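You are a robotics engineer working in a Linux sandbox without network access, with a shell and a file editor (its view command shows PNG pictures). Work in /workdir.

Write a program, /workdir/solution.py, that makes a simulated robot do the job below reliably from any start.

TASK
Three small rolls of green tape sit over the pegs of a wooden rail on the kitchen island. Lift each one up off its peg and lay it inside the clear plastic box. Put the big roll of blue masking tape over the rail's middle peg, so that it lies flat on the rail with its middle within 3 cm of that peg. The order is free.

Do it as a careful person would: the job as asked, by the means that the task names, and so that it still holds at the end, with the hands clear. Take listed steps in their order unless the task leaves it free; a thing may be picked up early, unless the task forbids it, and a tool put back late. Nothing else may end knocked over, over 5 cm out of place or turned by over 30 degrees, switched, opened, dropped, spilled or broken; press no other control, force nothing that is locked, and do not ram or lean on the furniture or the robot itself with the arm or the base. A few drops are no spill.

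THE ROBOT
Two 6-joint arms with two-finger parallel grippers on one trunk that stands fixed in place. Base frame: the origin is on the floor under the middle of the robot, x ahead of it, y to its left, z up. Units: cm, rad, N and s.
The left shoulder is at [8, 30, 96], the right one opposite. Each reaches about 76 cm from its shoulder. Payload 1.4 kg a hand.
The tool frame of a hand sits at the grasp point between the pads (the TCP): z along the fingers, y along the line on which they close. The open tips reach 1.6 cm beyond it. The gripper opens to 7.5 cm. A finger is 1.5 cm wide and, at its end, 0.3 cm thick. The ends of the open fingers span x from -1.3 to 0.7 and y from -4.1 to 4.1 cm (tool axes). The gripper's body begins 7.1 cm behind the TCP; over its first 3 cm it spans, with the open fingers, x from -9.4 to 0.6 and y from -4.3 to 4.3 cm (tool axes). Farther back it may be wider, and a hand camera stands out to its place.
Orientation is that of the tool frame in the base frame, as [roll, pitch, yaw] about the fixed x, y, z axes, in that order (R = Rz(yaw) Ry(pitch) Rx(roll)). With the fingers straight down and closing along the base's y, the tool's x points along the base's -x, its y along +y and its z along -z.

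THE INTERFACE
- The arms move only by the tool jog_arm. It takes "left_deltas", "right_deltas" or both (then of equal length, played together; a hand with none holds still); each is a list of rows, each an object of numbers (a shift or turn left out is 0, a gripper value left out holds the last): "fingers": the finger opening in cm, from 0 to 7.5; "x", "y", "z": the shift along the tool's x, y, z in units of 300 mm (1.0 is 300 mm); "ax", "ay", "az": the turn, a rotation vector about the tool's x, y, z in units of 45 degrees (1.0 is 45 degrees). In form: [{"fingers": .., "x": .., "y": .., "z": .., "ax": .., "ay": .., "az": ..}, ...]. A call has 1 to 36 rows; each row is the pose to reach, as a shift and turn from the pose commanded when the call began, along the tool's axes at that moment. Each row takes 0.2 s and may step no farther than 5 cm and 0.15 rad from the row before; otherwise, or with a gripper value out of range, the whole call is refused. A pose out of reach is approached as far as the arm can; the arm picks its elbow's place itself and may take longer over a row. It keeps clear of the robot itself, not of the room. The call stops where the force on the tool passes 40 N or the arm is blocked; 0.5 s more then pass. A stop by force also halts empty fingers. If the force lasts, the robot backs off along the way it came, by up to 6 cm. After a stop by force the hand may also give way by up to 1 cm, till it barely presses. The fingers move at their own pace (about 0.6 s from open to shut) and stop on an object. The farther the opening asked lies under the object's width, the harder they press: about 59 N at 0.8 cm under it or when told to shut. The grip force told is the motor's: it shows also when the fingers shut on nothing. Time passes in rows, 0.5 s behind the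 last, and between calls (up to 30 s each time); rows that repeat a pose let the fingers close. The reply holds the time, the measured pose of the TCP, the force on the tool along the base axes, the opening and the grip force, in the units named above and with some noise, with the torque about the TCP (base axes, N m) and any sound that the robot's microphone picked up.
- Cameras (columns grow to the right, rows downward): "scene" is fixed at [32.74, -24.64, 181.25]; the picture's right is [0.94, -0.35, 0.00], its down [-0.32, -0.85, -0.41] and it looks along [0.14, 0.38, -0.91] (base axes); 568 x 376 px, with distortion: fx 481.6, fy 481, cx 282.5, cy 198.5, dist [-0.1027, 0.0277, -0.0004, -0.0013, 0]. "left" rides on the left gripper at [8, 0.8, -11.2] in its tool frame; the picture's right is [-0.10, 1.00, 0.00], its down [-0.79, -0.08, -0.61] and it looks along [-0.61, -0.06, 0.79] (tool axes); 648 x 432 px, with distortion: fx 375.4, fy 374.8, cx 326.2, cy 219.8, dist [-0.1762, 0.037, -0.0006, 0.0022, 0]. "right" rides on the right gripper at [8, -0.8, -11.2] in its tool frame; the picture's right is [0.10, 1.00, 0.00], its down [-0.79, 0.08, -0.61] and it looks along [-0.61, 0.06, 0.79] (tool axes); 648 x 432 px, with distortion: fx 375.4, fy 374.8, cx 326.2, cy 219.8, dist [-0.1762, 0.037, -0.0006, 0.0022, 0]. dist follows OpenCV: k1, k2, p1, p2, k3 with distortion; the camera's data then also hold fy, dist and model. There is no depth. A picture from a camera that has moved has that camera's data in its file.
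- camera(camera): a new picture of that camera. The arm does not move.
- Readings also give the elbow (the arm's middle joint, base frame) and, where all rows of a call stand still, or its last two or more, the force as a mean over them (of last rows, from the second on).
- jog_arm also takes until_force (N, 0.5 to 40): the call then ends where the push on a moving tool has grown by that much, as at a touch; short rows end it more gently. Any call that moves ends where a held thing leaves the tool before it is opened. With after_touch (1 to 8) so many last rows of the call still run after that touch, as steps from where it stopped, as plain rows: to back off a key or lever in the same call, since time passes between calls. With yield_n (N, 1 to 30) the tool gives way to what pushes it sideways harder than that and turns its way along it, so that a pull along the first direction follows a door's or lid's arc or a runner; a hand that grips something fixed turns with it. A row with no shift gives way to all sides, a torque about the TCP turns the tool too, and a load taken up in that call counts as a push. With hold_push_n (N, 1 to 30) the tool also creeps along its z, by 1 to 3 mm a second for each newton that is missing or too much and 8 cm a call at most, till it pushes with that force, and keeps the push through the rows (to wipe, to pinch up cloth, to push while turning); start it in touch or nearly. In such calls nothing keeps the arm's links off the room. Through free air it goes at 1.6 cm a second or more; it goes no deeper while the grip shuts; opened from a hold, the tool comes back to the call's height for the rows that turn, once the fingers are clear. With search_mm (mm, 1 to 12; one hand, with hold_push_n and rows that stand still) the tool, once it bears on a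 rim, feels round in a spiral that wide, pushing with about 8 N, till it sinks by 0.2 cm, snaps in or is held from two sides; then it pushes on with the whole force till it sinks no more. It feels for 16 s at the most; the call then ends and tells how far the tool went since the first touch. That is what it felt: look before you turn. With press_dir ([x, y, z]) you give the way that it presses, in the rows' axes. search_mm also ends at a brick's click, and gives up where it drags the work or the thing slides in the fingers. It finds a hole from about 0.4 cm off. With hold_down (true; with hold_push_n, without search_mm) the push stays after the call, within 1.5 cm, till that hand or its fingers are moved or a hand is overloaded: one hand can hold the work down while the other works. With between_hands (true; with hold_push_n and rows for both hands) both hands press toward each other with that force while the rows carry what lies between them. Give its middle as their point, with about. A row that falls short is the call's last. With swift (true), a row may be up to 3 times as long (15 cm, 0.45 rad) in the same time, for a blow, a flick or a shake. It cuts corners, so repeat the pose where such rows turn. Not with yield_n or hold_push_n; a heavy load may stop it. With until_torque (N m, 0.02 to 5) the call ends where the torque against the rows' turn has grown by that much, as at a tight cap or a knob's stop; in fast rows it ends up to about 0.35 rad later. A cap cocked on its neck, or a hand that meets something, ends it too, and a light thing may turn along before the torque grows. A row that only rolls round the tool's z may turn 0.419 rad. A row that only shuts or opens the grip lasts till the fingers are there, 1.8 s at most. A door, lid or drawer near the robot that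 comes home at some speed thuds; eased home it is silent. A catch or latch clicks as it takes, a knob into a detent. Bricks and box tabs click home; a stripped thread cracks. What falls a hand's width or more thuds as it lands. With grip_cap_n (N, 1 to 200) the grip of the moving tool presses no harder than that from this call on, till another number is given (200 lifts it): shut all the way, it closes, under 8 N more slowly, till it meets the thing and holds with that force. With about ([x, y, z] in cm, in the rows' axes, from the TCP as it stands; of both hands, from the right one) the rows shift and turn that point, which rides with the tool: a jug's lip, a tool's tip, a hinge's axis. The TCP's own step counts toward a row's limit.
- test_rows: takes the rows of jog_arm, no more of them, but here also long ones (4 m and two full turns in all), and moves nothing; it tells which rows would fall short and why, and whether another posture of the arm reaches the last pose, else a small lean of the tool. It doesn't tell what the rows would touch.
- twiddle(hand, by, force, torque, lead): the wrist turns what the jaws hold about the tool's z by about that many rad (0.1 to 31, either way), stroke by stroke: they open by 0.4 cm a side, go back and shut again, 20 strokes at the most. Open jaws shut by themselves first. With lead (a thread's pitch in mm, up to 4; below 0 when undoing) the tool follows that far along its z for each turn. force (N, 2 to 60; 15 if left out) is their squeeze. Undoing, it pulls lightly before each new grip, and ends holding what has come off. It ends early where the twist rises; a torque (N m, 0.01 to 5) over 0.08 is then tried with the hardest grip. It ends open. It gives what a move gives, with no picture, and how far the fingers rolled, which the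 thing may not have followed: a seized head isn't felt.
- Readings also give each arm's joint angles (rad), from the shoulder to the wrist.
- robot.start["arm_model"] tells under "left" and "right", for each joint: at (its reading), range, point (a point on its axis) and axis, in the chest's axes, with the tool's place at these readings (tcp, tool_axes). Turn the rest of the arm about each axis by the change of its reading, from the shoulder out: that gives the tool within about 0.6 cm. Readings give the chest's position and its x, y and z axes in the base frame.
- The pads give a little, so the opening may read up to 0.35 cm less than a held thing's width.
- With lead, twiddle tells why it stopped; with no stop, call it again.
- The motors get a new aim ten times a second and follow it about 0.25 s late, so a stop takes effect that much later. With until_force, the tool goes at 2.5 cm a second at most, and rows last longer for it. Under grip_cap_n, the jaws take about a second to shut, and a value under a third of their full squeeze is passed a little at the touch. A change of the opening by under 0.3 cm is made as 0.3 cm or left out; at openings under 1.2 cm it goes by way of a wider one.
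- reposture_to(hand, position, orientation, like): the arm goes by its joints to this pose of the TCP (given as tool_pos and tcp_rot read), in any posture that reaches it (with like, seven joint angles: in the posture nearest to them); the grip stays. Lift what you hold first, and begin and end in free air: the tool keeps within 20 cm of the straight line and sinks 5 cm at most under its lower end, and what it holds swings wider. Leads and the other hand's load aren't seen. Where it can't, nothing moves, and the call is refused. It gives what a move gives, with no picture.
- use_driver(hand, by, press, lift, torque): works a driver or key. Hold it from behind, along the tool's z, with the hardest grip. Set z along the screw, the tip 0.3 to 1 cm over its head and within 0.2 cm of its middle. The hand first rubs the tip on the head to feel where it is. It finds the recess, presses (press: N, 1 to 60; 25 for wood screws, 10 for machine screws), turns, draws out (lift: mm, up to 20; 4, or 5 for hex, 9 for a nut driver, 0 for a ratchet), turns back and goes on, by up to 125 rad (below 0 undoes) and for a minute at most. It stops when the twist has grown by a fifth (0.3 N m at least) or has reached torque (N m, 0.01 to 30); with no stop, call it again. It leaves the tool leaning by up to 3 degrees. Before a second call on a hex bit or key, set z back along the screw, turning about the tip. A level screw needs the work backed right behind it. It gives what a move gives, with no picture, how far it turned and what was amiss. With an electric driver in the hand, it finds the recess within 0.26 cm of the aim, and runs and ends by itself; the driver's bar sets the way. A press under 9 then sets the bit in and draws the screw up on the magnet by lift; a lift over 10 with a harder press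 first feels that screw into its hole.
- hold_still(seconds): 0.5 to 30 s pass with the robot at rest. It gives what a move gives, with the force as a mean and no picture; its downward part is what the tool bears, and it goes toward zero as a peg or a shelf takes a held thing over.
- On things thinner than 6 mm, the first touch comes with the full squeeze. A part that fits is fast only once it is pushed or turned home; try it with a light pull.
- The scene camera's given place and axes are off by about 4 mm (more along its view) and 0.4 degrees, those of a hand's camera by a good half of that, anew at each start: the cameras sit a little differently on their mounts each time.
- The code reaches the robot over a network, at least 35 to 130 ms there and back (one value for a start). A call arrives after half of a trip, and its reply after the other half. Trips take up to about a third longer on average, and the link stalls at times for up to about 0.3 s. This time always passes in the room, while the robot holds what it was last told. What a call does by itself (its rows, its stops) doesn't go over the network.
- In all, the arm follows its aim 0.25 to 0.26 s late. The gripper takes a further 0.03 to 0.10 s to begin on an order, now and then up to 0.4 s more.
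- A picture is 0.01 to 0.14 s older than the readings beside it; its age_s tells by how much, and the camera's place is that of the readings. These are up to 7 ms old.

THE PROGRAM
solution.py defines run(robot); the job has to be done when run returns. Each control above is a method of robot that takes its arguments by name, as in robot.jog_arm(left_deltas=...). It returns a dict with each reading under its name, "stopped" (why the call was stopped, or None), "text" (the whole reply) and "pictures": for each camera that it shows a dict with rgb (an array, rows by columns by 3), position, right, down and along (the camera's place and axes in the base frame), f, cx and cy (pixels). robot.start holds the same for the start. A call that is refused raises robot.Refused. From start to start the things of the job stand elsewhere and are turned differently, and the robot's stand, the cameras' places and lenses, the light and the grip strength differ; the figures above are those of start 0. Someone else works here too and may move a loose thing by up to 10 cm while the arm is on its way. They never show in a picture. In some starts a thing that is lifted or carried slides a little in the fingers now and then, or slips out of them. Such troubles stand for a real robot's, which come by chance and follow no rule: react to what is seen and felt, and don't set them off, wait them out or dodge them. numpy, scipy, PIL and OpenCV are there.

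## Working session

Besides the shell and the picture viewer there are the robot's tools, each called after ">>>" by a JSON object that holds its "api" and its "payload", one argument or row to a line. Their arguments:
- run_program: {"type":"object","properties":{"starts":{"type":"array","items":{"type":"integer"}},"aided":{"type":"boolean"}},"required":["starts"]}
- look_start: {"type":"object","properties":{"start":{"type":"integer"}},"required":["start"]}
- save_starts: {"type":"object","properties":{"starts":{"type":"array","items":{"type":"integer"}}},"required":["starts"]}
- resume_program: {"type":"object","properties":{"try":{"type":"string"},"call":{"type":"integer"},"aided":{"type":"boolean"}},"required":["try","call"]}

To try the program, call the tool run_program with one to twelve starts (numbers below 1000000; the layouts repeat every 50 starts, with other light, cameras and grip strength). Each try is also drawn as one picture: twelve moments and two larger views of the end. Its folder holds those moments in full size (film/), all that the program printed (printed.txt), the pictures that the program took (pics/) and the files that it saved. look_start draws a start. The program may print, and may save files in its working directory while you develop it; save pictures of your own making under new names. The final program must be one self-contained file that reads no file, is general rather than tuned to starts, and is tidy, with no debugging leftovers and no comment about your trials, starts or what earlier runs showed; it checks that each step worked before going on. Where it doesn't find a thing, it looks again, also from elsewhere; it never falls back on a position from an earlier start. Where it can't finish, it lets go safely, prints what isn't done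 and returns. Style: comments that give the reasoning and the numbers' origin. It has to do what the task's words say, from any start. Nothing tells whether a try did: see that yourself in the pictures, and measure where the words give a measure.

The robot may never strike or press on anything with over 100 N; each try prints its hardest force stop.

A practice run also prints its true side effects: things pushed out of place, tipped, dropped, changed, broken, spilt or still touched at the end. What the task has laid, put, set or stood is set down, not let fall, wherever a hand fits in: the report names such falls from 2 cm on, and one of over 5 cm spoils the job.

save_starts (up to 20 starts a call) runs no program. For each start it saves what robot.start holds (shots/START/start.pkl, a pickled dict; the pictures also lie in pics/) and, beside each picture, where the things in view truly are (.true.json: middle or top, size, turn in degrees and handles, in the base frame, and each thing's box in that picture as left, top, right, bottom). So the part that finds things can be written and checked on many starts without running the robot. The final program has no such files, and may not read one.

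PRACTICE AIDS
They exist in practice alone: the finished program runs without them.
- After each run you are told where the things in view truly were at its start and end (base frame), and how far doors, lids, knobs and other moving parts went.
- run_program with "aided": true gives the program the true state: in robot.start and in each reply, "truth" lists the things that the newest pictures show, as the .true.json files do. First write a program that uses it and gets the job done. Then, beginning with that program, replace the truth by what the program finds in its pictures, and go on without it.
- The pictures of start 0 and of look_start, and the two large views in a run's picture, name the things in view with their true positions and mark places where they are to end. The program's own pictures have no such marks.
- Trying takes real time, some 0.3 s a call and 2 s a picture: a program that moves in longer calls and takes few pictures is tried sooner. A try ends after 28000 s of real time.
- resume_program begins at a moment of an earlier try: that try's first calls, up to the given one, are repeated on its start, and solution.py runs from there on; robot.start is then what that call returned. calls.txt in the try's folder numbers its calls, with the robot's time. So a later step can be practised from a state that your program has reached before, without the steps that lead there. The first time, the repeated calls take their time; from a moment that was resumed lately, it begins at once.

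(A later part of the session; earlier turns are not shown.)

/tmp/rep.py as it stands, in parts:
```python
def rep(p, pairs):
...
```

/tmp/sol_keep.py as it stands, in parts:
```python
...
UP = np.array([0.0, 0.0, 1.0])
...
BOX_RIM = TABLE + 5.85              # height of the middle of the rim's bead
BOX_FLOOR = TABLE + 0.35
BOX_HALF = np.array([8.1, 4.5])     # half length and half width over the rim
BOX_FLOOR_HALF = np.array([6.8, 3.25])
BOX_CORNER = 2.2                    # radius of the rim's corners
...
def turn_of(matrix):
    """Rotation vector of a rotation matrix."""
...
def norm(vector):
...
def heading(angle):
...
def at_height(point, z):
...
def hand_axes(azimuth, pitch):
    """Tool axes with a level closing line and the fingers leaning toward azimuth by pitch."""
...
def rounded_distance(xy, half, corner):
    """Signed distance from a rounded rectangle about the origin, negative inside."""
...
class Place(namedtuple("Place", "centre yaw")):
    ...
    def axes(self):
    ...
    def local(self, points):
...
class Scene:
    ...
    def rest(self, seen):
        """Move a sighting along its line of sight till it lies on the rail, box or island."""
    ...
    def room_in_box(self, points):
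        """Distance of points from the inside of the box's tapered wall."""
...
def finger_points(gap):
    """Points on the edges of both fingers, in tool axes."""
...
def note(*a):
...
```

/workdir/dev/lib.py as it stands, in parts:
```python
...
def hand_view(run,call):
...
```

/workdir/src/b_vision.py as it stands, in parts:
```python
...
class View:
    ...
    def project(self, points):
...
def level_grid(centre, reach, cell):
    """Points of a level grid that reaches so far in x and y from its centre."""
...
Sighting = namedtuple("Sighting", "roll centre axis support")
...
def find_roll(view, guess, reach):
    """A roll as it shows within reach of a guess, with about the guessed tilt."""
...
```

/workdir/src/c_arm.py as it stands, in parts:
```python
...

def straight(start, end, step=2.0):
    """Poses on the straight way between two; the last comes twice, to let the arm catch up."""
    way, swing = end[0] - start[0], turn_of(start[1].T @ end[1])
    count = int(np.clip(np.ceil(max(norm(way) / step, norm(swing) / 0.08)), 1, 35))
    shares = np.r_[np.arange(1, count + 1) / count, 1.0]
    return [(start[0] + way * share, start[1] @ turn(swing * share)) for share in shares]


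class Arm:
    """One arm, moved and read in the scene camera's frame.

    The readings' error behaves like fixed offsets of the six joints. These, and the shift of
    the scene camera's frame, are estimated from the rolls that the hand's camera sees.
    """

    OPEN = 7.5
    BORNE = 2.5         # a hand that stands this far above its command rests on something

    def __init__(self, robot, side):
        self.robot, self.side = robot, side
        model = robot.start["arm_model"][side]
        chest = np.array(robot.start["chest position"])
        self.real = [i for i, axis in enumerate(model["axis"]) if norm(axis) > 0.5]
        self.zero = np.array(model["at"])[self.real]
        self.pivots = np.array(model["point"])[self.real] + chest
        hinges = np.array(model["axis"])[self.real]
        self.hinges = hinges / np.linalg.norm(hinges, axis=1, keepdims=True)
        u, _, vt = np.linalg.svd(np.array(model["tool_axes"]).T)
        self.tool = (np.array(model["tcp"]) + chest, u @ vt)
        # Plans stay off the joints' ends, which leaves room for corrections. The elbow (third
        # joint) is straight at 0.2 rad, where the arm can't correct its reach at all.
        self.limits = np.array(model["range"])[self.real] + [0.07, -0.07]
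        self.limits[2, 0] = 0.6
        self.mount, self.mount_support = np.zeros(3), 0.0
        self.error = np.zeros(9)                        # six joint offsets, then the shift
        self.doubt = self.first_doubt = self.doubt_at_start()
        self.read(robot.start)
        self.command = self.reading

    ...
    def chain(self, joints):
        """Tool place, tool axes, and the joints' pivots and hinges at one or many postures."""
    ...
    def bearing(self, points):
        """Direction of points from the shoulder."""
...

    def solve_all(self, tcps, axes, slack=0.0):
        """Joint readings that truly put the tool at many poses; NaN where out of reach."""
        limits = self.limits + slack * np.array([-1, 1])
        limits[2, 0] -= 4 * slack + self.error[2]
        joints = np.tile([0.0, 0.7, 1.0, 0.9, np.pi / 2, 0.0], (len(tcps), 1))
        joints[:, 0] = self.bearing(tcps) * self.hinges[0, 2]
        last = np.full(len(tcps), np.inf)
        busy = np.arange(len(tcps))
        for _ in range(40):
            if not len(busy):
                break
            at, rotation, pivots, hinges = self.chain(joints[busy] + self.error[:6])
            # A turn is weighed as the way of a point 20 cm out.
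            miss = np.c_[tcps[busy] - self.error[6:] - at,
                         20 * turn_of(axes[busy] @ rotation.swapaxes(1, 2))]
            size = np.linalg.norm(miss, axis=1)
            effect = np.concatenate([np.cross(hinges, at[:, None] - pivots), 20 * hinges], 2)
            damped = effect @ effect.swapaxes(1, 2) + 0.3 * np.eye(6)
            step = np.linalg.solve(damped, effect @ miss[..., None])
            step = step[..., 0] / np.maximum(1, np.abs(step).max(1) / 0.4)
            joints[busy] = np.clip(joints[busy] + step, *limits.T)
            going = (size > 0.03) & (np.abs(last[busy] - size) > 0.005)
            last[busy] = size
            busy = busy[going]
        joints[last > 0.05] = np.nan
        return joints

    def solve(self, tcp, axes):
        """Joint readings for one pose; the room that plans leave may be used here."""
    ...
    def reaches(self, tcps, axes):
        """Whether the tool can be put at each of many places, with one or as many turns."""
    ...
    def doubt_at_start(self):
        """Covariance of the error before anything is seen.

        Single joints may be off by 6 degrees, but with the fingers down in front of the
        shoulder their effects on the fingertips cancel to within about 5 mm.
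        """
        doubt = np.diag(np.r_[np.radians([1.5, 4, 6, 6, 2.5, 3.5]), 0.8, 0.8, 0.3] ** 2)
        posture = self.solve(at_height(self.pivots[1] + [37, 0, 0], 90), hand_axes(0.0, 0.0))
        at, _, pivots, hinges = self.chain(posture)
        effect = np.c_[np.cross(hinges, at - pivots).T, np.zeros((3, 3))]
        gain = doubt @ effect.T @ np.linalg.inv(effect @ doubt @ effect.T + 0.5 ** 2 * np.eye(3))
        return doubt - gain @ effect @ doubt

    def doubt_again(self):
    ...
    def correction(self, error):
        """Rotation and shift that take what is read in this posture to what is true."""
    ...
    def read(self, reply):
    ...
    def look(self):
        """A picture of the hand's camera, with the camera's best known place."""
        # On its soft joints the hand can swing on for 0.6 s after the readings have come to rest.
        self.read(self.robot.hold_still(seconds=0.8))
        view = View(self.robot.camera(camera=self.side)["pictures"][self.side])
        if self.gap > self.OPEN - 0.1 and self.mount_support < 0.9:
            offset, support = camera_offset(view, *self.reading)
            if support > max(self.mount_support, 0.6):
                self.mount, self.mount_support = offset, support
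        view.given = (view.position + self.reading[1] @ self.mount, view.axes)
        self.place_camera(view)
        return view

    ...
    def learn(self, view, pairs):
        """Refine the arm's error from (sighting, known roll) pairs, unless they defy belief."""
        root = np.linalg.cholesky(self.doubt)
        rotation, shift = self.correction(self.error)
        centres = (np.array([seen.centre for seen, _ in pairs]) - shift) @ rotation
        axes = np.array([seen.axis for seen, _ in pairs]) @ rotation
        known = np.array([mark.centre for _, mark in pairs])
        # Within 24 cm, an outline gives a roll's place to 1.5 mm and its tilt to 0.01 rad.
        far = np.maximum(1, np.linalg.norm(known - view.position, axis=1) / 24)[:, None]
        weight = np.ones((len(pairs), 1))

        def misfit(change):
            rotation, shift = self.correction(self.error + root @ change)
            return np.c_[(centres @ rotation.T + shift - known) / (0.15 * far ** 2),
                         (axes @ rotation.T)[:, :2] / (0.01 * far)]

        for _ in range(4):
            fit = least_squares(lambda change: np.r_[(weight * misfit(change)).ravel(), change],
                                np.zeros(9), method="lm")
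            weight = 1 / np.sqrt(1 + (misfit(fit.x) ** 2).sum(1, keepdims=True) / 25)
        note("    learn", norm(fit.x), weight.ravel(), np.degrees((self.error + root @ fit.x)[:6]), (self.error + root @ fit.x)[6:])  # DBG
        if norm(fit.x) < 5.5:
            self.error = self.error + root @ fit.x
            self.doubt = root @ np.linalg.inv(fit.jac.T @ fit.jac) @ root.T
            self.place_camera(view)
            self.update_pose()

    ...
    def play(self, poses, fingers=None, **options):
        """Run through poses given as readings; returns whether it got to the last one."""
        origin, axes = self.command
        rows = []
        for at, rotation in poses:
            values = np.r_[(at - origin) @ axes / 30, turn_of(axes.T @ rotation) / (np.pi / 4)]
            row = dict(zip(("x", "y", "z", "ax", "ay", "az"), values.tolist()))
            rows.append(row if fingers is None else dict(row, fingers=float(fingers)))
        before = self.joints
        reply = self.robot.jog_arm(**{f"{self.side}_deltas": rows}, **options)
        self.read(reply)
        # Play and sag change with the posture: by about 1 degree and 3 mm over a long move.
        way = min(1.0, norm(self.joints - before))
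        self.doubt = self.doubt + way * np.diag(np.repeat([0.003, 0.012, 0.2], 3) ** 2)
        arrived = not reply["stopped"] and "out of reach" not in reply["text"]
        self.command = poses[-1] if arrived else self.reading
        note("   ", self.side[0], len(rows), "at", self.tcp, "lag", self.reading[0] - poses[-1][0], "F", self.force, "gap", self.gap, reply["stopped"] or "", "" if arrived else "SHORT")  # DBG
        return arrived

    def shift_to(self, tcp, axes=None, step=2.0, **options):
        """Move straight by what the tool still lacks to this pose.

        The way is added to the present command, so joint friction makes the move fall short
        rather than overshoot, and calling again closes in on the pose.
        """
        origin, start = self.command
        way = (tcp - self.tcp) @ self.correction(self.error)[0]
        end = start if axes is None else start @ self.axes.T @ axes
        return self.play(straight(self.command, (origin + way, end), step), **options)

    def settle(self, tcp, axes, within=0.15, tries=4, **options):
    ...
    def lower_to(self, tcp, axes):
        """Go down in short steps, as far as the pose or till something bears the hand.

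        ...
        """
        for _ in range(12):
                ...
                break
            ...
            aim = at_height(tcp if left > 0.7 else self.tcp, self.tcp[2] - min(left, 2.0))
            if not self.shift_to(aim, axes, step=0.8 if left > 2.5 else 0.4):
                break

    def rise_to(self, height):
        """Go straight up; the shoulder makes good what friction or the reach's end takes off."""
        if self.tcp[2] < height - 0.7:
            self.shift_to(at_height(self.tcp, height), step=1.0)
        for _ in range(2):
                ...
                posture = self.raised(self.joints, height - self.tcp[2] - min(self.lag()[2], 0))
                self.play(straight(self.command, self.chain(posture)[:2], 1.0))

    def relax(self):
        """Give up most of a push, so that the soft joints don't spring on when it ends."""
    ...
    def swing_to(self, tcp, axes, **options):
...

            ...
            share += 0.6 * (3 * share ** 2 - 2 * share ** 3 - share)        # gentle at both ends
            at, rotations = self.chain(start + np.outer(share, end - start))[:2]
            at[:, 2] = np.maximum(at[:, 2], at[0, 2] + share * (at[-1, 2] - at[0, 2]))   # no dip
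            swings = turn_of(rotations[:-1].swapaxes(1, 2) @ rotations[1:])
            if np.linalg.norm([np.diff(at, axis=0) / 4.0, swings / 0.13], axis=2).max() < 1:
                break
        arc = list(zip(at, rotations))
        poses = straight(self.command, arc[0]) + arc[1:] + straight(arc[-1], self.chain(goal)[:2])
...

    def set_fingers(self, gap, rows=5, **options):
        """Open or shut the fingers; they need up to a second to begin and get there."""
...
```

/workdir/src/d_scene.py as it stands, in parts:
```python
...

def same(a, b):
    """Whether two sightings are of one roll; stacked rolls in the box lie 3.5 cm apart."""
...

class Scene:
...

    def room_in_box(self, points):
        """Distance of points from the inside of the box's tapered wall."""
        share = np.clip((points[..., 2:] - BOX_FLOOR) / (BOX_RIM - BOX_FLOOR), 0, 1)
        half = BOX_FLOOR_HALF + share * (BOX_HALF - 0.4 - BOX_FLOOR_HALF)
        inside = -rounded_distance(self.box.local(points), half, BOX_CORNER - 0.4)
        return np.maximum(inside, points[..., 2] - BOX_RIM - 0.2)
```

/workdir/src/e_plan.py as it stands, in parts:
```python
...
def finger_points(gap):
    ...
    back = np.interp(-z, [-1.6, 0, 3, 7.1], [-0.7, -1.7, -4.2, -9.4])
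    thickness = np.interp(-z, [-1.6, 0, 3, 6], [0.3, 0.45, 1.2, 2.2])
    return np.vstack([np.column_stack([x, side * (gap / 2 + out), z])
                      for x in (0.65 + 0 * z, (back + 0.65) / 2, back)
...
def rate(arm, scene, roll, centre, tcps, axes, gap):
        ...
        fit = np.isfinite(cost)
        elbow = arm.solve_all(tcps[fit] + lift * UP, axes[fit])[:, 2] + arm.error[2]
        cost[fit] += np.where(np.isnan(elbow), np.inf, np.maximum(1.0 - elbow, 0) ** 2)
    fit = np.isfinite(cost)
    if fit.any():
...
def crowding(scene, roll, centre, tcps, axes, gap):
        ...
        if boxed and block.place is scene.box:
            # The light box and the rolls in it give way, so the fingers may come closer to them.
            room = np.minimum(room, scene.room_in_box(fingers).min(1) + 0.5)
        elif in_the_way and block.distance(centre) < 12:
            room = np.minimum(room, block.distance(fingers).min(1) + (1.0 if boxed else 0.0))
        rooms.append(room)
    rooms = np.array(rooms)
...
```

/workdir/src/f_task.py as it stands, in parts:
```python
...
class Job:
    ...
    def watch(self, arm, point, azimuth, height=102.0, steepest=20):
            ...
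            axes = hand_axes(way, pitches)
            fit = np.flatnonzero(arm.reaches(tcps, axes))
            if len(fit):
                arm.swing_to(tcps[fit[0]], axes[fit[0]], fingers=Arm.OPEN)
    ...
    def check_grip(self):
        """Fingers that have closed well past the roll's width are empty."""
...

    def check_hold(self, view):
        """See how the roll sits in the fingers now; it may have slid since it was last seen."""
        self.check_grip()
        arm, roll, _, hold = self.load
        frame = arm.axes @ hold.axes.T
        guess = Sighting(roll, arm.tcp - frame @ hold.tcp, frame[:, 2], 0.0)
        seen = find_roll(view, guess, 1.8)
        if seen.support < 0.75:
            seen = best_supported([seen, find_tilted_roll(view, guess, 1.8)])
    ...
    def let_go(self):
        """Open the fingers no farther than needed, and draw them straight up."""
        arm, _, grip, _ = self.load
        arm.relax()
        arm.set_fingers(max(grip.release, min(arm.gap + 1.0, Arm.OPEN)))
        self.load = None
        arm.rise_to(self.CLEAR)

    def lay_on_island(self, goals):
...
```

```bash
cd /workdir && cat /tmp/rep.py && cp -r src /tmp/src_before_AB && python3 - <<'EOF'
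exec(open('/tmp/rep.py').read())
rep('src/c_arm.py',[
('''def straight(start, end, step=2.0):
    """Poses on the straight way between two; the last comes twice, to let the arm catch up."""
    way, swing = end[0] - start[0], turn_of(start[1].T @ end[1])
    count = int(np.clip(np.ceil(max(norm(way) / step, norm(swing) / 0.08)), 1, 35))
''','''def straight(start, end, step=0.5):
    """Poses on the straight way between two; the last comes twice, to let the arm catch up.

    The steps are short, most of all sideways: far out, a quick change of reach lets the hand
    stray from its readings by centimetres for a moment.
    """
    way, swing = end[0] - start[0], turn_of(start[1].T @ end[1])
    count = max(norm(way * [1.6, 1.6, 1.0]) / step, norm(swing) / 0.02)
    count = int(np.clip(np.ceil(count), 1, 35))
'''),
('''    The readings' error behaves like fixed offsets of the six joints. These, and the shift of
    the scene camera's frame, are estimated from the rolls that the hand's camera sees.
''','''    The readings' error behaves like fixed offsets of the six joints and a shift of the whole
    arm. These are estimated from the rolls that the hand's camera sees.
'''),
('''        # Plans stay off the joints' ends, which leaves room for corrections. The elbow (third
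        # joint) is straight at 0.2 rad, where the arm can't correct its reach at all.
        self.limits = np.array(model["range"])[self.real] + [0.07, -0.07]
        self.limits[2, 0] = 0.6
''','''        # Plans stay off the joints' ends, which leaves room for corrections.
        self.limits = np.array(model["range"])[self.real] + [0.07, -0.07]
'''),
('''    def solve_all(self, tcps, axes, slack=0.0):
        """Joint readings that truly put the tool at many poses; NaN where out of reach."""
        limits = self.limits + slack * np.array([-1, 1])
        limits[2, 0] -= 4 * slack + self.error[2]
''','''    def least_bend(self):
        """How far the elbow (third joint) has to stay bent.

        It is straight at 0.2 rad. Near there the readings say little about the true reach, and
        the less, the more they are shifted.
        """
        return 0.6 + 0.08 * norm(self.error[6:])

    def solve_all(self, tcps, axes, slack=0.0):
        """Joint readings that truly put the tool at many poses; NaN where out of reach."""
        limits = self.limits + slack * np.array([-1, 1])
        limits[2, 0] = self.least_bend() - 4 * slack
'''),
('''        Single joints may be off by 6 degrees, but with the fingers down in front of the
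        shoulder their effects on the fingertips cancel to within about 5 mm.
        """
        doubt = np.diag(np.r_[np.radians([1.5, 4, 6, 6, 2.5, 3.5]), 0.8, 0.8, 0.3] ** 2)
        posture = self.solve(at_height(self.pivots[1] + [37, 0, 0], 90), hand_axes(0.0, 0.0))
        at, _, pivots, hinges = self.chain(posture)
        effect = np.c_[np.cross(hinges, at - pivots).T, np.zeros((3, 3))]
        gain = doubt @ effect.T @ np.linalg.inv(effect @ doubt @ effect.T + 0.5 ** 2 * np.eye(3))
        return doubt - gain @ effect @ doubt
''','''        The wrist's joints are off by some degrees, the others by about one. With the fingers
        down in front of the shoulder, the shift makes up for them to within about 7 mm.
        """
        spread = np.r_[np.radians([0.8, 1.0, 0.8, 4.0, 1.6, 2.6]), 0.7, 0.7, 0.3]
        front = np.array([45.0, 22.0 * np.sign(self.pivots[0, 1]), 90.0])
        at, _, pivots, hinges = self.chain(self.solve(front, hand_axes(0.0, 0.0)))
        effect = np.eye(9)
        effect[6:, :6] = -np.cross(hinges, at - pivots).T
        return effect @ np.diag(spread ** 2) @ effect.T
'''),
('''        # On its soft joints the hand can swing on for 0.6 s after the readings have come to rest.
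''','''        # The hand can creep on for a moment after the readings have come to rest.
'''),
('if norm(fit.x) < 5.5:','if norm(fit.x) < 5.0:'),
('''        # Play and sag change with the posture: by about 1 degree and 3 mm over a long move.
''','''        # Play and sag change with the posture: by about half a degree and 2 mm over a long move.
'''),
('[0.003, 0.012, 0.2]','[0.003, 0.006, 0.1]'),
('def shift_to(self, tcp, axes=None, step=2.0, **options):','def shift_to(self, tcp, axes=None, step=0.5, **options):'),
('''        way = (tcp - self.tcp) @ self.correction(self.error)[0]
        end = start if axes is None else start @ self.axes.T @ axes
        return self.play(straight(self.command, (origin + way, end), step), **options)
''','''        end = start if axes is None else start @ self.axes.T @ axes
        return self.play(straight(self.command, (origin + tcp - self.tcp, end), step), **options)
'''),
('step=0.8 if left > 2.5 else 0.4','step=0.5 if left > 2.5 else 0.4'),
('self.shift_to(at_height(self.tcp, height), step=1.0)','self.shift_to(at_height(self.tcp, height))'),
('self.chain(posture)[:2], 1.0))','self.chain(posture)[:2]))'),
('''            at, rotations = self.chain(start + np.outer(share, end - start))[:2]
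''','''            postures = start + np.outer(share, end - start)
            at, rotations = self.chain(postures)[:2]
'''),
('''            if np.linalg.norm([np.diff(at, axis=0) / 4.0, swings / 0.13], axis=2).max() < 1:
                break
''','''            steps = np.linalg.norm([np.diff(at, axis=0) / 4.0, swings / 0.13], axis=2)
            # Within a row's limits, and slow at the elbow, so that the readings stay true.
            if steps.max() < 1 and np.abs(np.diff(postures[:, 2])).max() < 0.04:
                break
'''),
])
rep('src/e_plan.py',[
('''        elbow = arm.solve_all(tcps[fit] + lift * UP, axes[fit])[:, 2] + arm.error[2]
        cost[fit] += np.where(np.isnan(elbow), np.inf, np.maximum(1.0 - elbow, 0) ** 2)
''','''        spare = arm.solve_all(tcps[fit] + lift * UP, axes[fit])[:, 2] - arm.least_bend()
        cost[fit] += np.where(np.isnan(spare), np.inf, np.maximum(0.4 - spare, 0) ** 2)
''')])
rep('src/f_task.py',[
('''            fit = np.flatnonzero(arm.reaches(tcps, axes))
''','''            # With room to spare, as the arm's error may not be known yet.
            farther = tcps + 2.5 * heading(arm.bearing(tcps))
            fit = np.flatnonzero(arm.reaches(tcps, axes) & arm.reaches(farther, axes))
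''')])
EOF
dev/nt.sh 023_start10 | sed -n 1,110p | cut -c1-220
```

```text
def rep(p, pairs):
    s=open(p).read()
    for a,b in pairs:
        assert s.count(a)==1,(p,a,s.count(a))
        s=s.replace(a,b)
    open(p,'w').write(s)
 l 12 at [30.55 30.29 99.04] lag [-0.2 0.08 -0.46] gap 7.50 
 l 16 at [24.06 45.92 104.21] lag [0.06 -0.08 0.21] gap 7.50 
 r 13 at [30.68 -30.1 98.99] lag [-0.02 -0.09 -0.51] gap 7.50 
 r 16 at [23.98 -45.89 104.01] lag [-0.02 0.11 0.01] gap 7.50 
#5 boxes 1.73/0.90 0.86/0.46 0.83/0.44
#5 TRUTH insu [62.0, 2.2, 93.5] y-90 t0 | insu [62.0, -13.8, 93.5] y-90 t0 | insu [62.0, -5.8, 93.5] y-90 t0 | mask [49.7, -4.5, 90.6] y99 t0 | dowe [62.0, -5.8, 90.7] y-90 t0 | food [54.2, -26.7, 91.8] y174 t0 |
 l 25 at [54.45 7.74 102.42] lag [-0.13 0.2 0.42] gap 7.50 
#8 learn 1.49 [0.99 0.96 1. 0.99] [-0.52 2.09 -3.09 3.77 -0.22 3.35] [0.21 0.09 0.1]
#8 confirm [62.27 1.88 93.59] [-0.01 0.05 0.04] [-0. -0.] 0.95
#8 TAKE left green roll [62.28 1.83 93.55] cost 1.67 hold [-0.69 0. 0.98] pitch 50.00 az -36.58 goal [50. 6. 88.85]
 l 10 at [61.85 2.82 99.55] lag [0.12 0.53 0.32] gap 7.50 
 l 2 at [61.79 2.14 98.47] lag [0.11 0.34 0.75] gap 7.50 
 l 2 at [61.7 2.19 97.48] lag [0.05 0.23 0.15] gap 7.50 
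#13 learn 0.61 [0.99 0.99 1.] [-0.51 2.31 -3.42 4.04 -0.34 3.25] [0.27 0.07 0.06]
#13 confirm [62.25 1.89 93.59] [-0.02 0.01 -0.] [0. -0.] 0.95
 l 4 at [61.92 2.16 94.35] lag [0.05 0.09 -0.88] gap 7.50 
 l 2 at [61.69 2.32 94.54] lag [0.02 0.11 -0.9] gap 7.50 
#13 grasp miss [-0.02 0.01 -0.02]
 l 7 at [61.61 2.34 94.46] lag [-0.07 0.14 -0.98] gap 6.04 
 l 6 at [61.28 2.17 99.54] lag [0.01 0.01 -0.54] gap 6.04 
#19 hold [0.67 -0.05 0.04] [0.04 0.] 0.80 gap 6.04
#19 LAY [50. 6. 88.85] cost 1.70 tilt 10.00 az -28.60
 l 11 at [48.83 6.69 100.05] lag [-0.12 0.06 0.16] gap 5.92 
#22 learn 0.85 [0.96 0.98] [-0.45 1.6 -2.12 3.55 -0.46 3.42] [0.38 0.14 -0.02]
#22 hold [0.21 0.01 -0.03] [0. 0.] 0.84 gap 5.92
 l 4 at [48.85 6.73 97.99] lag [-0.18 0.07 0.36] gap 5.92 
 l 4 at [48.96 6.75 96.03] lag [-0.15 0.08 0.41] gap 5.92 
 l 4 at [48.92 6.66 94.] lag [-0.13 -0. 0.41] gap 5.92 
 l 4 at [48.87 6.88 92.01] lag [-0.19 0.14 0.45] gap 5.92 
 l 4 at [48.85 6.65 91.24] lag [-0.15 0.06 0.51] gap 5.92 
#22 lay miss [0.15 -0.01 -0.23] lag [-0.15 0.06 0.51]
 l 5 at [48.97 6.62 91.23] lag [-0.04 0.03 0.51] gap 7.50 
 l 10 at [48.37 6.73 97.96] lag [-0.01 0.24 -1.08] gap 7.50 
 l 3 at [48.26 6.96 100.18] lag [0.04 0.11 -0.44] gap 7.50 
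 l 24 at [24.12 46.18 104.11] lag [0.12 0.18 0.13] gap 7.50 
#32 boxes 1.91/0.84 0.91/0.47 0.79/0.40
#32 TRUTH insu [49.7, 6.6, 89.7] y-81 t0 | insu [62.0, -13.8, 93.5] y-90 t0 | insu [62.0, -5.8, 93.5] y-90 t0 | mask [49.7, -4.5, 90.6] y99 t0 | dowe [62.0, -5.8, 90.7] y-90 t0 | food [54.2, -26.7, 91.8] y174 t0 |
 r 26 at [43.74 0.86 102.63] lag [0.13 -0.16 0.63] gap 7.50 
#35 learn 1.46 [0.99 0.99 0.98 0.99] [-0.78 1.47 -2.12 2.93 -0.55 1.56] [0.29 -0.64 0.04]
#35 confirm [49.91 6.2 89.84] [-0.02 -0.04 0.04] [-0. -0.01] 0.95
#35 TAKE right green roll [49.93 6.23 89.8] cost 1.09 hold [-0.66 2.3 1.11] pitch 40.00 az 49.52 goal [57.99 -27.48 89.2]
 r 10 at [47.75 7.04 99.68] lag [0.01 -0.15 0.31] gap 4.31 
 r 4 at [48. 7.36 94.4] lag [-0.02 -0.07 0.25] gap 4.31 
 r 2 at [47.69 7.33 93.96] lag [-0.06 0.08 -0.25] gap 4.31 
#40 learn 0.77 [1.] [-0.65 1.67 -2.26 3.08 -0.49 1.65] [0.24 -0.67 -0.02]
#40 confirm [49.95 6.21 89.85] [0.03 0.01 0.01] [0. -0.] 0.95
 r 4 at [47.8 7.34 91.91] lag [-0.13 0.1 -0.1] gap 4.31 
 r 4 at [47.89 7.4 91.53] lag [-0.06 0.28 0.48] gap 4.31 
 r 3 at [48. 7.34 91.37] lag [0.01 0.22 0.88] gap 4.31 
 r 3 at [47.92 7.23 90.56] lag [-0.07 0.11 0.47] gap 4.31 
 r 2 at [47.92 7.34 90.64] lag [0.09 0.26 0.16] gap 4.31 
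 r 2 at [47.87 7.3 90.64] lag [0.2 0.36 -0.16] gap 4.31 
 r 2 at [47.72 7.18 90.78] lag [0.17 0.35 -0.34] gap 4.31 
#40 grasp miss [-0.05 0.02 -0.19]
 r 7 at [47.7 7.06 90.75] lag [0.15 0.23 -0.37] gap 1.58 
 r 10 at [47. 6.55 98.56] lag [-0.06 -0.14 -1.] gap 1.58 
#51 hold [-0.2 0.15 0.24] [-0.03 -0.01] 1.00 gap 1.58
#51 LAY [57.99 -27.48 89.2] cost 0.98 tilt 0.00 az 42.79
 r 19 at [53.17 -28.85 100.43] lag [-0.09 0.06 0.31] gap 1.55 
#54 learn 0.85 [1. 0.98 0.99] [-0.61 1.28 -1.86 2.72 -0.64 1.51] [0.3 -0.47 0.07]
#54 hold [-0.02 -0.01 0.07] [-0.04 0.01] 1.00 gap 1.55
#54 box seen [-0.05 -0.12 -0.03] -0.75 0.96
#54 LAY [57.93 -27.65 89.2] cost 0.99 tilt 0.00 az 42.61
 r 8 at [56.09 -26.5 99.46] lag [-0.09 -0.19 0.36] gap 1.55 
#57 learn 0.69 [1. 1. 1.] [-0.64 1.27 -1.81 2.63 -0.54 1.7] [0.37 -0.52 0.1]
#57 hold [0.06 -0.01 0.02] [-0. -0.] 1.00 gap 1.55
#57 box seen [0.05 0.17 -0.02] 0.20 0.92
 r 2 at [56.23 -26.07 99.3] lag [-0.05 -0.07 0.59] gap 1.55 
 r 4 at [56.23 -26.12 97.11] lag [-0.12 0.01 0.39] gap 1.55 
 r 4 at [56.35 -26.12 95.] lag [-0.07 0.09 0.28] gap 1.55 
 r 4 at [56.27 -26.22 92.5] lag [-0.1 0.08 -0.22] gap 1.55 
 r 6 at [56.47 -26.34 91.16] lag [0.08 -0.06 0.3] gap 1.55 
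 r 3 at [56.51 -26.28 91.13] lag [0.1 0.01 0.77] gap 1.55 
 r 3 at [56.52 -26.27 91.08] lag [0.08 0.03 1.18] gap 1.55 
 r 3 at [56.58 -26.29 91.06] lag [0.13 0.02 1.57] gap 1.55 
 r 2 at [56.59 -26.32 91.04] lag [0.12 -0. 1.95] gap 1.55 
#57 lay miss [0.19 -0.39 0.08] lag [0.12 -0. 1.95]
 r 2 at [56.4 -26.3 91.12] lag [-0.14 0.02 0.46] gap 1.55 
 r 5 at [56.45 -26.37 91.16] lag [-0.09 -0.05 0.5] gap 2.11 
 r 10 at [55.75 -26.21 98.63] lag [-0.32 -0.06 -0.38] gap 2.11 
 r 2 at [55.63 -26.4 98.78] lag [-0.01 -0.21 -1.06] gap 2.14 
 r 2 at [55.28 -26.4 99.34] lag [-0.17 -0.01 -1.21] gap 2.14 
 r 22 at [23.87 -46. 103.77] lag [-0.13 -0. -0.24] gap 2.20 
#73 boxes 0.62/0.19 0.66/0.24 0.67/0.32
#73 TRUTH insu [22.7, -46.7, 102.2] y-177 t9 | insu [62.0, -13.8, 93.5] y-90 t0 | insu [62.0, -5.8, 93.5] y-90 t0 | mask [49.7, -4.5, 90.6] y99 t0 | dowe [62.0, -5.8, 90.7] y-90 t0 | food [23.2, -43.3, 104.2] y88 t9 |
#73 MISSING ['the box']
 l 13 at [36.05 36.05 113.95] lag [0.12 0.07 -0.05] gap 7.50 
#76 boxes 0.60/0.24 0.29/0.00 0.48/0.19
#76 MISSING ['the box']
 l 11 at [35.71 24.18 114.2] lag [-0.22 0.18 0.2] gap 7.50 
#79 learn 0.47 [1.] [-0.46 1.53 -2.05 3. -0.73 3.47] [0.39 0.1 -0.01]
#79 boxes 0.70/0.25 0.45/0.00 0.38/0.00
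#79 MISSING ['the box']
 l 12 at [38.43 10.59 114.09] lag [-0.02 0.06 0.08] gap 7.50 
#82 learn 0.34 [1.] [-0.45 1.51 -2.08 2.99 -0.51 3.29] [0.38 0.11 -0.01]
#82 boxes 0.66/0.26 0.63/0.26 0.62/0.26
 l 21 at [23.9 45.97 104.18] lag [-0.1 -0.03 0.19] gap 7.50 
#82 MISSING ['the box']
#82 !! heard: thud, thud, thud, thud
 r 13 at [35.69 -35.95 114.09] lag [-0.23 0.04 0.09] gap 7.47 
#82 !! heard: thud
#86 learn 0.31 [0.99 1.] [-0.63 1.38 -1.99 2.76 -0.75 1.6] [0.34 -0.52 0.19]
#86 boxes 0.32/0.00 0.57/0.27 0.53/0.23
#86 MISSING ['the box']
 r 12 at [35.69 -24.02 113.92] lag [-0.24 0. -0.09] gap 7.47 
#89 learn 0.24 [1.] [-0.63 1.3 -1.91 2.63 -0.7 1.55] [0.35 -0.53 0.13]
#89 boxes 0.62/0.19 0.79/0.40 0.34/0.00
#89 MISSING ['the box']
 r 12 at [38.39 -10.66 114.2] lag [-0.06 -0.13 0.2] gap 7.47 
#92 learn 0.41 [1. 1. 1.] [-0.64 1.24 -1.88 2.87 -0.52 1.69] [0.36 -0.54 0.16]
```

```bash
cd /workdir && cat > dev/t_wedge.py <<'EOF'
exec(open('/workdir/dev/lib.py').read())
v,c=hand_view('023_start10',57); print(c['box'],c['tcp'],c['axes'])
class S(Scene):
    def __init__(s): pass
sc=S(); sc.box=c['box']
def play(box,pts):
    share=np.clip((pts[...,2:]-BOX_FLOOR)/(BOX_RIM-BOX_FLOOR),0,1)
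    half=BOX_FLOOR_HALF+share*(BOX_HALF-0.4-BOX_FLOOR_HALF)+100*(pts[...,2:]>BOX_RIM+.2)
    l=box.local(pts)
    return (half-l).min(-2),(half+l).min(-2)
tcp=np.array([56.45,-26.37,91.16])
for gap in (1.55,2.11,2.6):
    pts=tcp+finger_points(gap)@c['axes'].T
    sh=level_grid(np.zeros(3),(1.5,1.5),.1).reshape(-1,1,3)
    r=sc.room_in_box(pts+sh).min(1)
    print(gap,'room',sc.room_in_box(pts).min(),'best shift',r.max(),sh[r.argmax()],play(sc.box,pts))
    k=np.argsort(sc.room_in_box(pts))[:5]; print(np.c_[finger_points(gap)[k],sc.box.local(pts[k]),pts[k,2],sc.room_in_box(pts[k])])
EOF
python3 dev/t_wedge.py; python3 dev/pics.py 2 800 023_start10 54 57; ls runs/023_start10/ runs/023_start10/film
```

```text
Place(centre=array([ 54.44, -27.29,  94.67]), yaw=np.float64(3.040968450595213)) [ 56.09 -26.49  99.46] [[-0.6  -0.68  0.43]
 [-0.55  0.74  0.4 ]
 [-0.59  0.   -0.81]]
1.55 room 0.45408654163847917 best shift 0.527330323460995 [[ 1.2 -0.2  0. ]] (array([5.39, 0.94]), array([3.27, 0.45]))
[[-0.7   1.07  1.6  -2.1  -2.96 90.28  0.45]
 [-1.01  1.12  1.1  -2.04 -2.96 90.87  0.55]
 [-3.7   1.83 -2.4  -1.59 -3.51 95.28  0.59]
 [ 0.65 -2.78 -5.4  -1.51  3.49 95.14  0.61]
 [-1.32  1.17  0.6  -1.98 -2.96 91.46  0.64]]
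2.11 room 0.2679227156269395 best shift 0.34112084653707386 [[ 1.2 -0.2  0. ]] (array([5.18, 0.75]), array([3.06, 0.27]))
[[-0.7   1.35  1.6  -1.89 -3.15 90.28  0.27]
 [-1.01  1.4   1.1  -1.83 -3.15 90.87  0.36]
 [-3.7   2.1  -2.4  -1.38 -3.7  95.28  0.4 ]
 [ 0.65 -3.06 -5.4  -1.72  3.68 95.14  0.42]
 [-1.32  1.45  0.6  -1.77 -3.15 91.46  0.45]]
2.6 room 0.10502936786684014 best shift 0.23817863344625606 [[ 1.5 -0.5  0. ]] (array([5.  , 0.59]), array([2.88, 0.11]))
[[-0.7   1.6   1.6  -1.71 -3.31 90.28  0.11]
 [-1.01  1.65  1.1  -1.65 -3.31 90.87  0.2 ]
 [ 0.65 -3.3  -5.4  -1.91  3.84 95.14  0.26]
 [-1.32  1.69  0.6  -1.59 -3.31 91.46  0.29]
 [-0.7   1.3   1.6  -1.93 -3.11 90.28  0.3 ]]
runs/023_start10/:
calls.txt
film
film.png
notes.txt
pics
printed.txt
solution.py
views.pkl

runs/023_start10/film:
00_0s.png
01_62s.png
02_109s.png
03_215s.png
04_387s.png
05_502s.png
06_683s.png
07_784s.png
08_951s.png
09_1117s.png
10_1174s.png
11_1343s.png
```

```bash
cd /workdir && ls runs/023_start10/pics | head -40; sed -n 60,75p runs/023_start10/calls.txt | cut -c1-250; python3 - <<'EOF'
from PIL import Image
im=Image.open('/workdir/runs/023_start10/film/02_109s.png'); print(im.size)
EOF
```

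```text
000_left.json
000_left.png
000_right.json
000_right.png
000_scene.json
000_scene.png
007_scene.json
007_scene.png
011_left.json
011_left.png
017_left.json
017_left.png
025_left.json
025_left.png
028_left.json
028_left.png
042_scene.json
042_scene.png
046_right.json
046_right.png
052_right.json
052_right.png
066_right.json
066_right.png
070_right.json
070_right.png
074_right.json
074_right.png
094_scene.json
094_scene.png
097_left.json
097_left.png
101_left.json
101_left.png
105_left.json
105_left.png
110_right.json
110_right.png
113_right.json
113_right.png
60 107.5 s jog_arm
61 108.8 s jog_arm
62 110.6 s jog_arm
63 111.7 s jog_arm
64 112.9 s jog_arm
65 114.0 s jog_arm
66 115.0 s jog_arm
67 115.9 s jog_arm
68 122.3 s jog_arm
69 124.9 s jog_arm
70 125.8 s jog_arm
71 126.8 s jog_arm
72 132.4 s jog_arm
73 132.5 s camera
74 137.5 s jog_arm
75 138.9 s hold_still
(640, 400)
```

View /workdir/out/m.png

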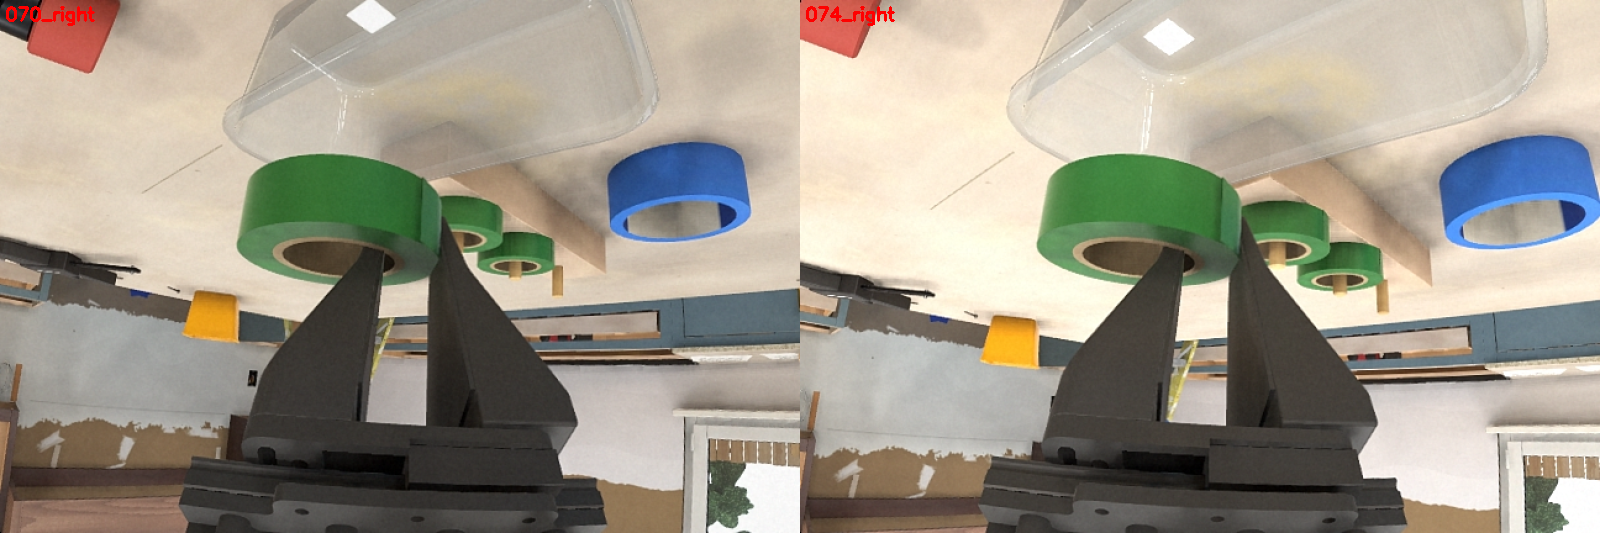

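```bash
cd /workdir && cat > dev/t_fing.py <<'EOF'
exec(open('/workdir/dev/lib.py').read())
v,c=hand_view('023_start10',57)
im=cv2.resize(cv2.imread('runs/023_start10/pics/074_right.png'),None,fx=3,fy=3,interpolation=cv2.INTER_CUBIC)
im=np.clip(255*(im/255.)**0.5,0,255).astype(np.uint8)
import inspect
# pose at the picture: use the camera relative to the tool
p=json.load(open('runs/023_start10/pics/074_right.json'))
tcp,ax=c['tcp'],c['axes']
print((v.position-tcp)@ax)
P=finger_points(1.55)
for q,pt in zip(P,v.project(tcp+P@ax.T)):
    col=(0,0,255) if q[0]>0.6 else (255,0,0)
    cv2.circle(im,tuple(np.round(pt*3+1).astype(int).tolist()),3,col,-1)
cv2.imwrite('out/m.png',im[400:1296,400:1600])
EOF
python3 dev/t_fing.py
```

```text
[  8.12  -1.1  -11.32]
```

View /workdir/out/m.png

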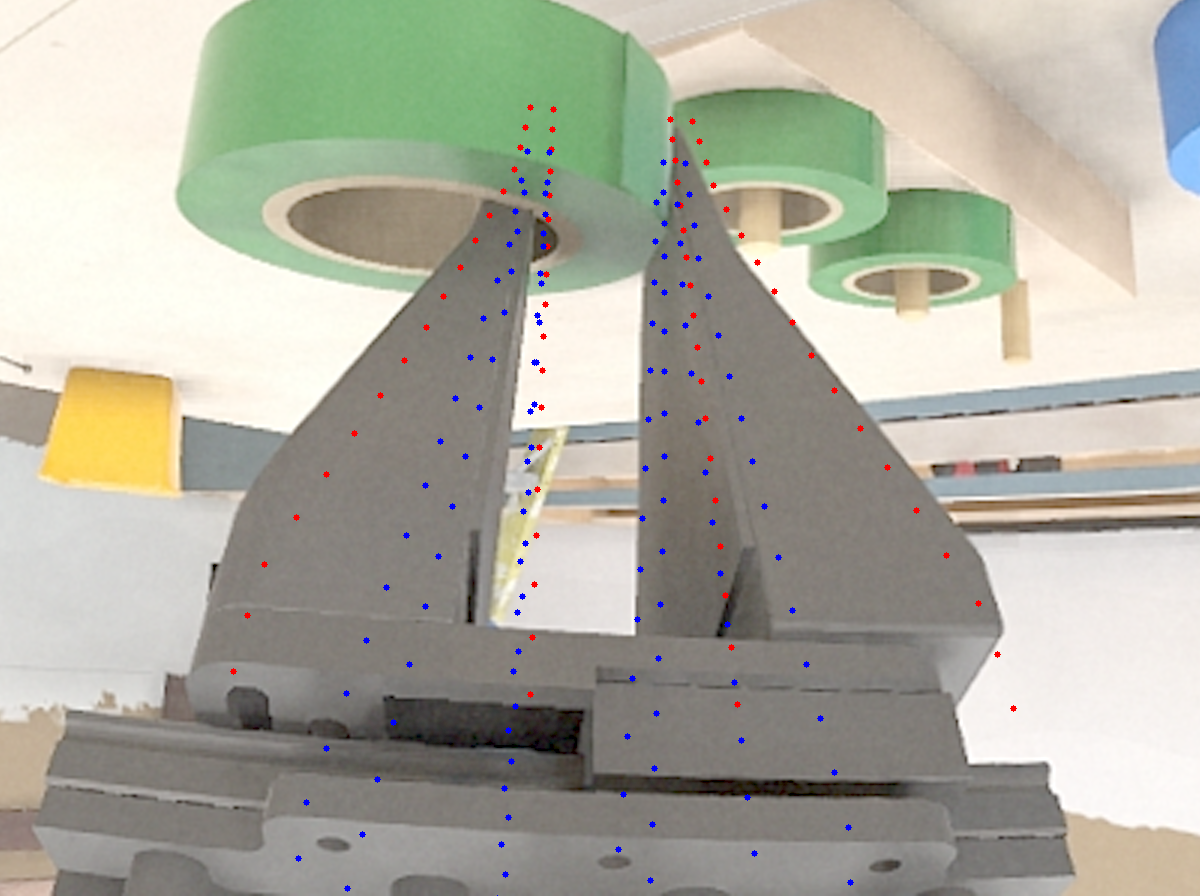

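```bash
cd /workdir && python3 - <<'EOF'
import glob,re,collections
# gap reading right after each release, by what was asked
C=collections.defaultdict(list)
for f in sorted(glob.glob('runs/01[789]_*/notes.txt')+glob.glob('runs/023_*/notes.txt')):
    L=open(f).read().split('\n')
    for i,l in enumerate(L):
        if 'lay miss' in l:
            g0=float(re.search(r'gap ([\d.]+)',L[i-1]).group(1))
            for m in L[i+1:i+4]:
                if re.match(r'\s+[lr] 5 at',m):
                    g=float(re.search(r'gap ([\d.]+)',m).group(1)); C[round(g0*2)/2].append((g,g0,f[5:16])); break
for k,v in sorted(C.items()): v.sort(); print(k,len(v),v[:5],v[len(v)//2],v[-2:])
EOF
```

```text
1.0 31 [(2.74, 1.04, '018_start27'), (2.75, 1.05, '023_start47'), (2.76, 0.96, '018_start33'), (2.76, 1.05, '019_start36'), (2.76, 1.08, '019_start37')] (2.79, 1.19, '019_start41') [(2.85, 0.93, '017_start39'), (2.85, 0.95, '019_start49')]
1.5 117 [(2.11, 1.55, '023_start10'), (2.55, 1.45, '018_start31'), (2.55, 1.47, '019_start36'), (2.55, 1.48, '019_start42'), (2.55, 1.56, '018_start34')] (2.59, 1.57, '017_start39') [(2.78, 1.28, '019_start43'), (2.78, 1.3, '019_start45')]
2.0 3 [(2.76, 1.76, '018_start25'), (2.77, 1.78, '017_start17'), (2.81, 1.8, '018_start26')] (2.77, 1.78, '017_start17') [(2.77, 1.78, '017_start17'), (2.81, 1.8, '018_start26')]
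6.0 110 [(7.44, 6.05, '019_start45'), (7.45, 5.94, '019_start24'), (7.45, 5.95, '023_start48'), (7.45, 5.95, '023_start49'), (7.45, 5.96, '017_start22')] (7.49, 6.01, '019_start24') [(7.51, 6.05, '019_start41'), (7.51, 6.07, '019_start42')]
```

```bash
cd /workdir && python3 - <<'EOF'
exec(open('/tmp/rep.py').read())
rep('src/e_plan.py',[
('''    thickness = np.interp(-z, [-1.6, 0, 3, 6], [0.3, 0.45, 1.2, 2.2])
''','''    thickness = np.interp(-z, [-1.6, 0, 1, 5.5], [0.3, 0.45, 0.75, 2.4])
'''),
('''            # The light box and the rolls in it give way, so the fingers may come closer to them.
            room = np.minimum(room, scene.room_in_box(fingers).min(1) + 0.5)
''','''            # The light box and the rolls in it give way, so the fingers may come closer to them.
            # But fingers that open against both of its sides would jam and take it along.
            room = np.minimum(room, scene.room_in_box(fingers).min(1) + 0.6)
            rooms.append(scene.play_in_box(fingers) - 0.8)
'''),
])
rep('src/d_scene.py',[
('''    def room_in_box(self, points):
        """Distance of points from the inside of the box's tapered wall."""
        share = np.clip((points[..., 2:] - BOX_FLOOR) / (BOX_RIM - BOX_FLOOR), 0, 1)
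        half = BOX_FLOOR_HALF + share * (BOX_HALF - 0.4 - BOX_FLOOR_HALF)
        inside = -rounded_distance(self.box.local(points), half, BOX_CORNER - 0.4)
        return np.maximum(inside, points[..., 2] - BOX_RIM - 0.2)
''','''    def room_in_box(self, points):
        """Distance of points from the inside of the box's wall."""
        inside = -rounded_distance(self.box.local(points), box_inside(points), BOX_CORNER - 0.5)
        return np.maximum(inside, points[..., 2] - BOX_RIM - 0.2)

    def play_in_box(self, points):
        """How far each set of points can shift from one long side of the box to the other."""
        across = self.box.local(points)[..., 1]
        half = np.where(points[..., 2] < BOX_RIM + 0.5, box_inside(points)[..., 1], np.inf)
        return (half - across).min(-1) + (half + across).min(-1)
'''),
('''def same(a, b):''','''def box_inside(points):
    """Half length and half width inside the tapered box, at the height of each point."""
    share = np.clip((points[..., 2:] - BOX_FLOOR) / (BOX_RIM - BOX_FLOOR), 0, 1)
    return BOX_FLOOR_HALF + share * (BOX_HALF - 0.55 - BOX_FLOOR_HALF)


def same(a, b):'''),
])
rep('src/f_task.py',[
('''        self.check_grip()
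        arm, roll, _, hold = self.load
        frame = arm.axes @ hold.axes.T
        guess = Sighting(roll, arm.tcp - frame @ hold.tcp, frame[:, 2], 0.0)
        seen = find_roll(view, guess, 1.8)
''','''        self.check_grip()
        arm, guess = self.load.arm, self.held()
        frame = arm.axes @ self.load.hold.axes.T  # DBG
        seen = find_roll(view, guess, 1.8)
'''),
('''    def check_hold(self, view):''','''    def held(self):
        """Where the load is if it sits in the fingers as it was last seen."""
        arm, roll, _, hold = self.load
        frame = arm.axes @ hold.axes.T
        return Sighting(roll, arm.tcp - frame @ hold.tcp, frame[:, 2], 0.0)

    def check_hold(self, view):'''),
('''        """Open the fingers no farther than needed, and draw them straight up."""
        arm, _, grip, _ = self.load
        arm.relax()
        arm.set_fingers(max(grip.release, min(arm.gap + 1.0, Arm.OPEN)))
        self.load = None
        arm.rise_to(self.CLEAR)
''','''        """Open the fingers no farther than needed, draw them up, and see that the roll stays."""
        arm, _, grip, _ = self.load
        gap, low, axes = max(grip.release, min(arm.gap + 1.0, Arm.OPEN)), arm.tcp, arm.axes
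        for _ in range(3):
            arm.relax()
            arm.set_fingers(gap)
            if arm.gap < gap - 0.2:
                # The fingers have jammed in the box. They are slimmer toward their tips.
                note("   JAMMED", arm.gap)  # DBG
                arm.set_fingers(0.0)
                arm.rise_to(arm.tcp[2] + 1.5)
                continue
            arm.rise_to(self.CLEAR)
            view, guess = arm.look(), self.held()
            seen = find_roll(view, guess, 1.0)
            note("   after release", seen.centre - guess.centre, seen.support)  # DBG
            if seen.support < 0.75 or norm(seen.centre - guess.centre) > 1.5:
                break
            note("   CAME ALONG")  # DBG
            arm.lower_to(low, axes)
            gap = min(gap + 0.5, Arm.OPEN)
        else:
            arm.set_fingers(gap)
        self.load = None
'''),
])
EOF
./build.sh dbg; python3 dev/t_wedge.py | grep room; awk 'length>100 && !/# DBG$/' src/*.py
export OMP_NUM_THREADS=1; (timeout 560 python3 dev/t_plan.py 0 2 > /tmp/p0.txt 2>&1 & timeout 560 python3 dev/t_plan.py 1 2 > /tmp/p1.txt 2>&1; wait); cat /tmp/p0.txt /tmp/p1.txt
```

```text
1777 lines
1.55 room 0.23834918499916852 best shift 0.3160477882450312 [[-0.9  0.2  0. ]] (array([5.13, 0.71]), array([3.27, 0.45]))
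2.11 room 0.23805379674257948 best shift 0.23805379674257948 [[ 0.7 -0.2  0. ]] (array([4.92, 0.52]), array([3.06, 0.27]))
2.6 room 0.07555480685333604 best shift 0.13869846412753528 [[ 1.3 -0.2  0. ]] (array([4.74, 0.36]), array([2.88, 0.11]))
0 l1.4>l25/10,0.9 l1.8>l25/10,1.3 l0.8>l35/0,0.1 | 0.2 17s
2 l2.9>l20/20,1.7 l4.9>l25/20,3.2 r2.7>r30/0,0.0 | 1.1 20s
6 l3.2>l25/20,2.6 l4.0>l35/10,3.3!2 l3.2>l40/0,0.4 | 0.4 16s
10 l2.2>r20/10,0.7 l2.7>r15/10,0.9 r0.8>r30/0,0.2 | 0.3 14s
18 l2.5>l30/20,4.5!2 r3.3>r40/10,1.2 l2.2>l35/10,0.7 | 1.1 20s
20 l1.4>l20/10,0.8 l1.9>l25/10,1.9 r1.1>r35/0,0.1 | 0.2 23s
26 l1.4>r50/20,4.7 l2.4>r50/20,5.7 r1.2>r35/0,0.2 | 0.4 21s
40 r1.4>r40/10,0.6 l1.3>l25/10,1.3 l0.5>l35/0,0.2 | 0.3 18s
1 l1.5>r25/10,0.9 l1.8>r30/10,1.6 r1.0>r35/0,0.2 | 0.3 17s
5 l1.2>r25/0,0.3 l1.5>l20/20,1.6 l0.6>l35/0,0.3 | 0.2 16s
9 l2.7>r35/10,1.3 l4.2>r35/20,2.5 r1.6>r35/0,0.4 | 1.1 17s
11 l2.2>l30/10,1.7 r2.3>r25/0,1.3 l1.3>l40/0,0.3 | 0.7 21s
25 l1.3>r35/10,1.6 r2.0>r50/20,2.3 r0.8>r30/0,0.2 | 0.4 20s
29 l2.3>r50/10,1.5 r2.5>r40/10,0.8 r1.3>r40/0,0.3 | 0.3 20s
31 l1.8>l20/10,0.7 l2.2>l25/10,1.3 l0.7>l30/0,0.2 | 0.3 14s
39 l2.3>r45/10,1.5 r2.6>r20/0,0.4 r1.3>r25/0,0.1 | 0.3 19s
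43 l2.0>l35/0,0.9 l2.6>l35/0,1.4 l1.0>l35/0,0.1 | 0.3 15s
47 l2.4>r45/10,4.1!2 l2.9>r45/20,4.4 r1.1>r30/0,0.1 | 1.1 20s
```

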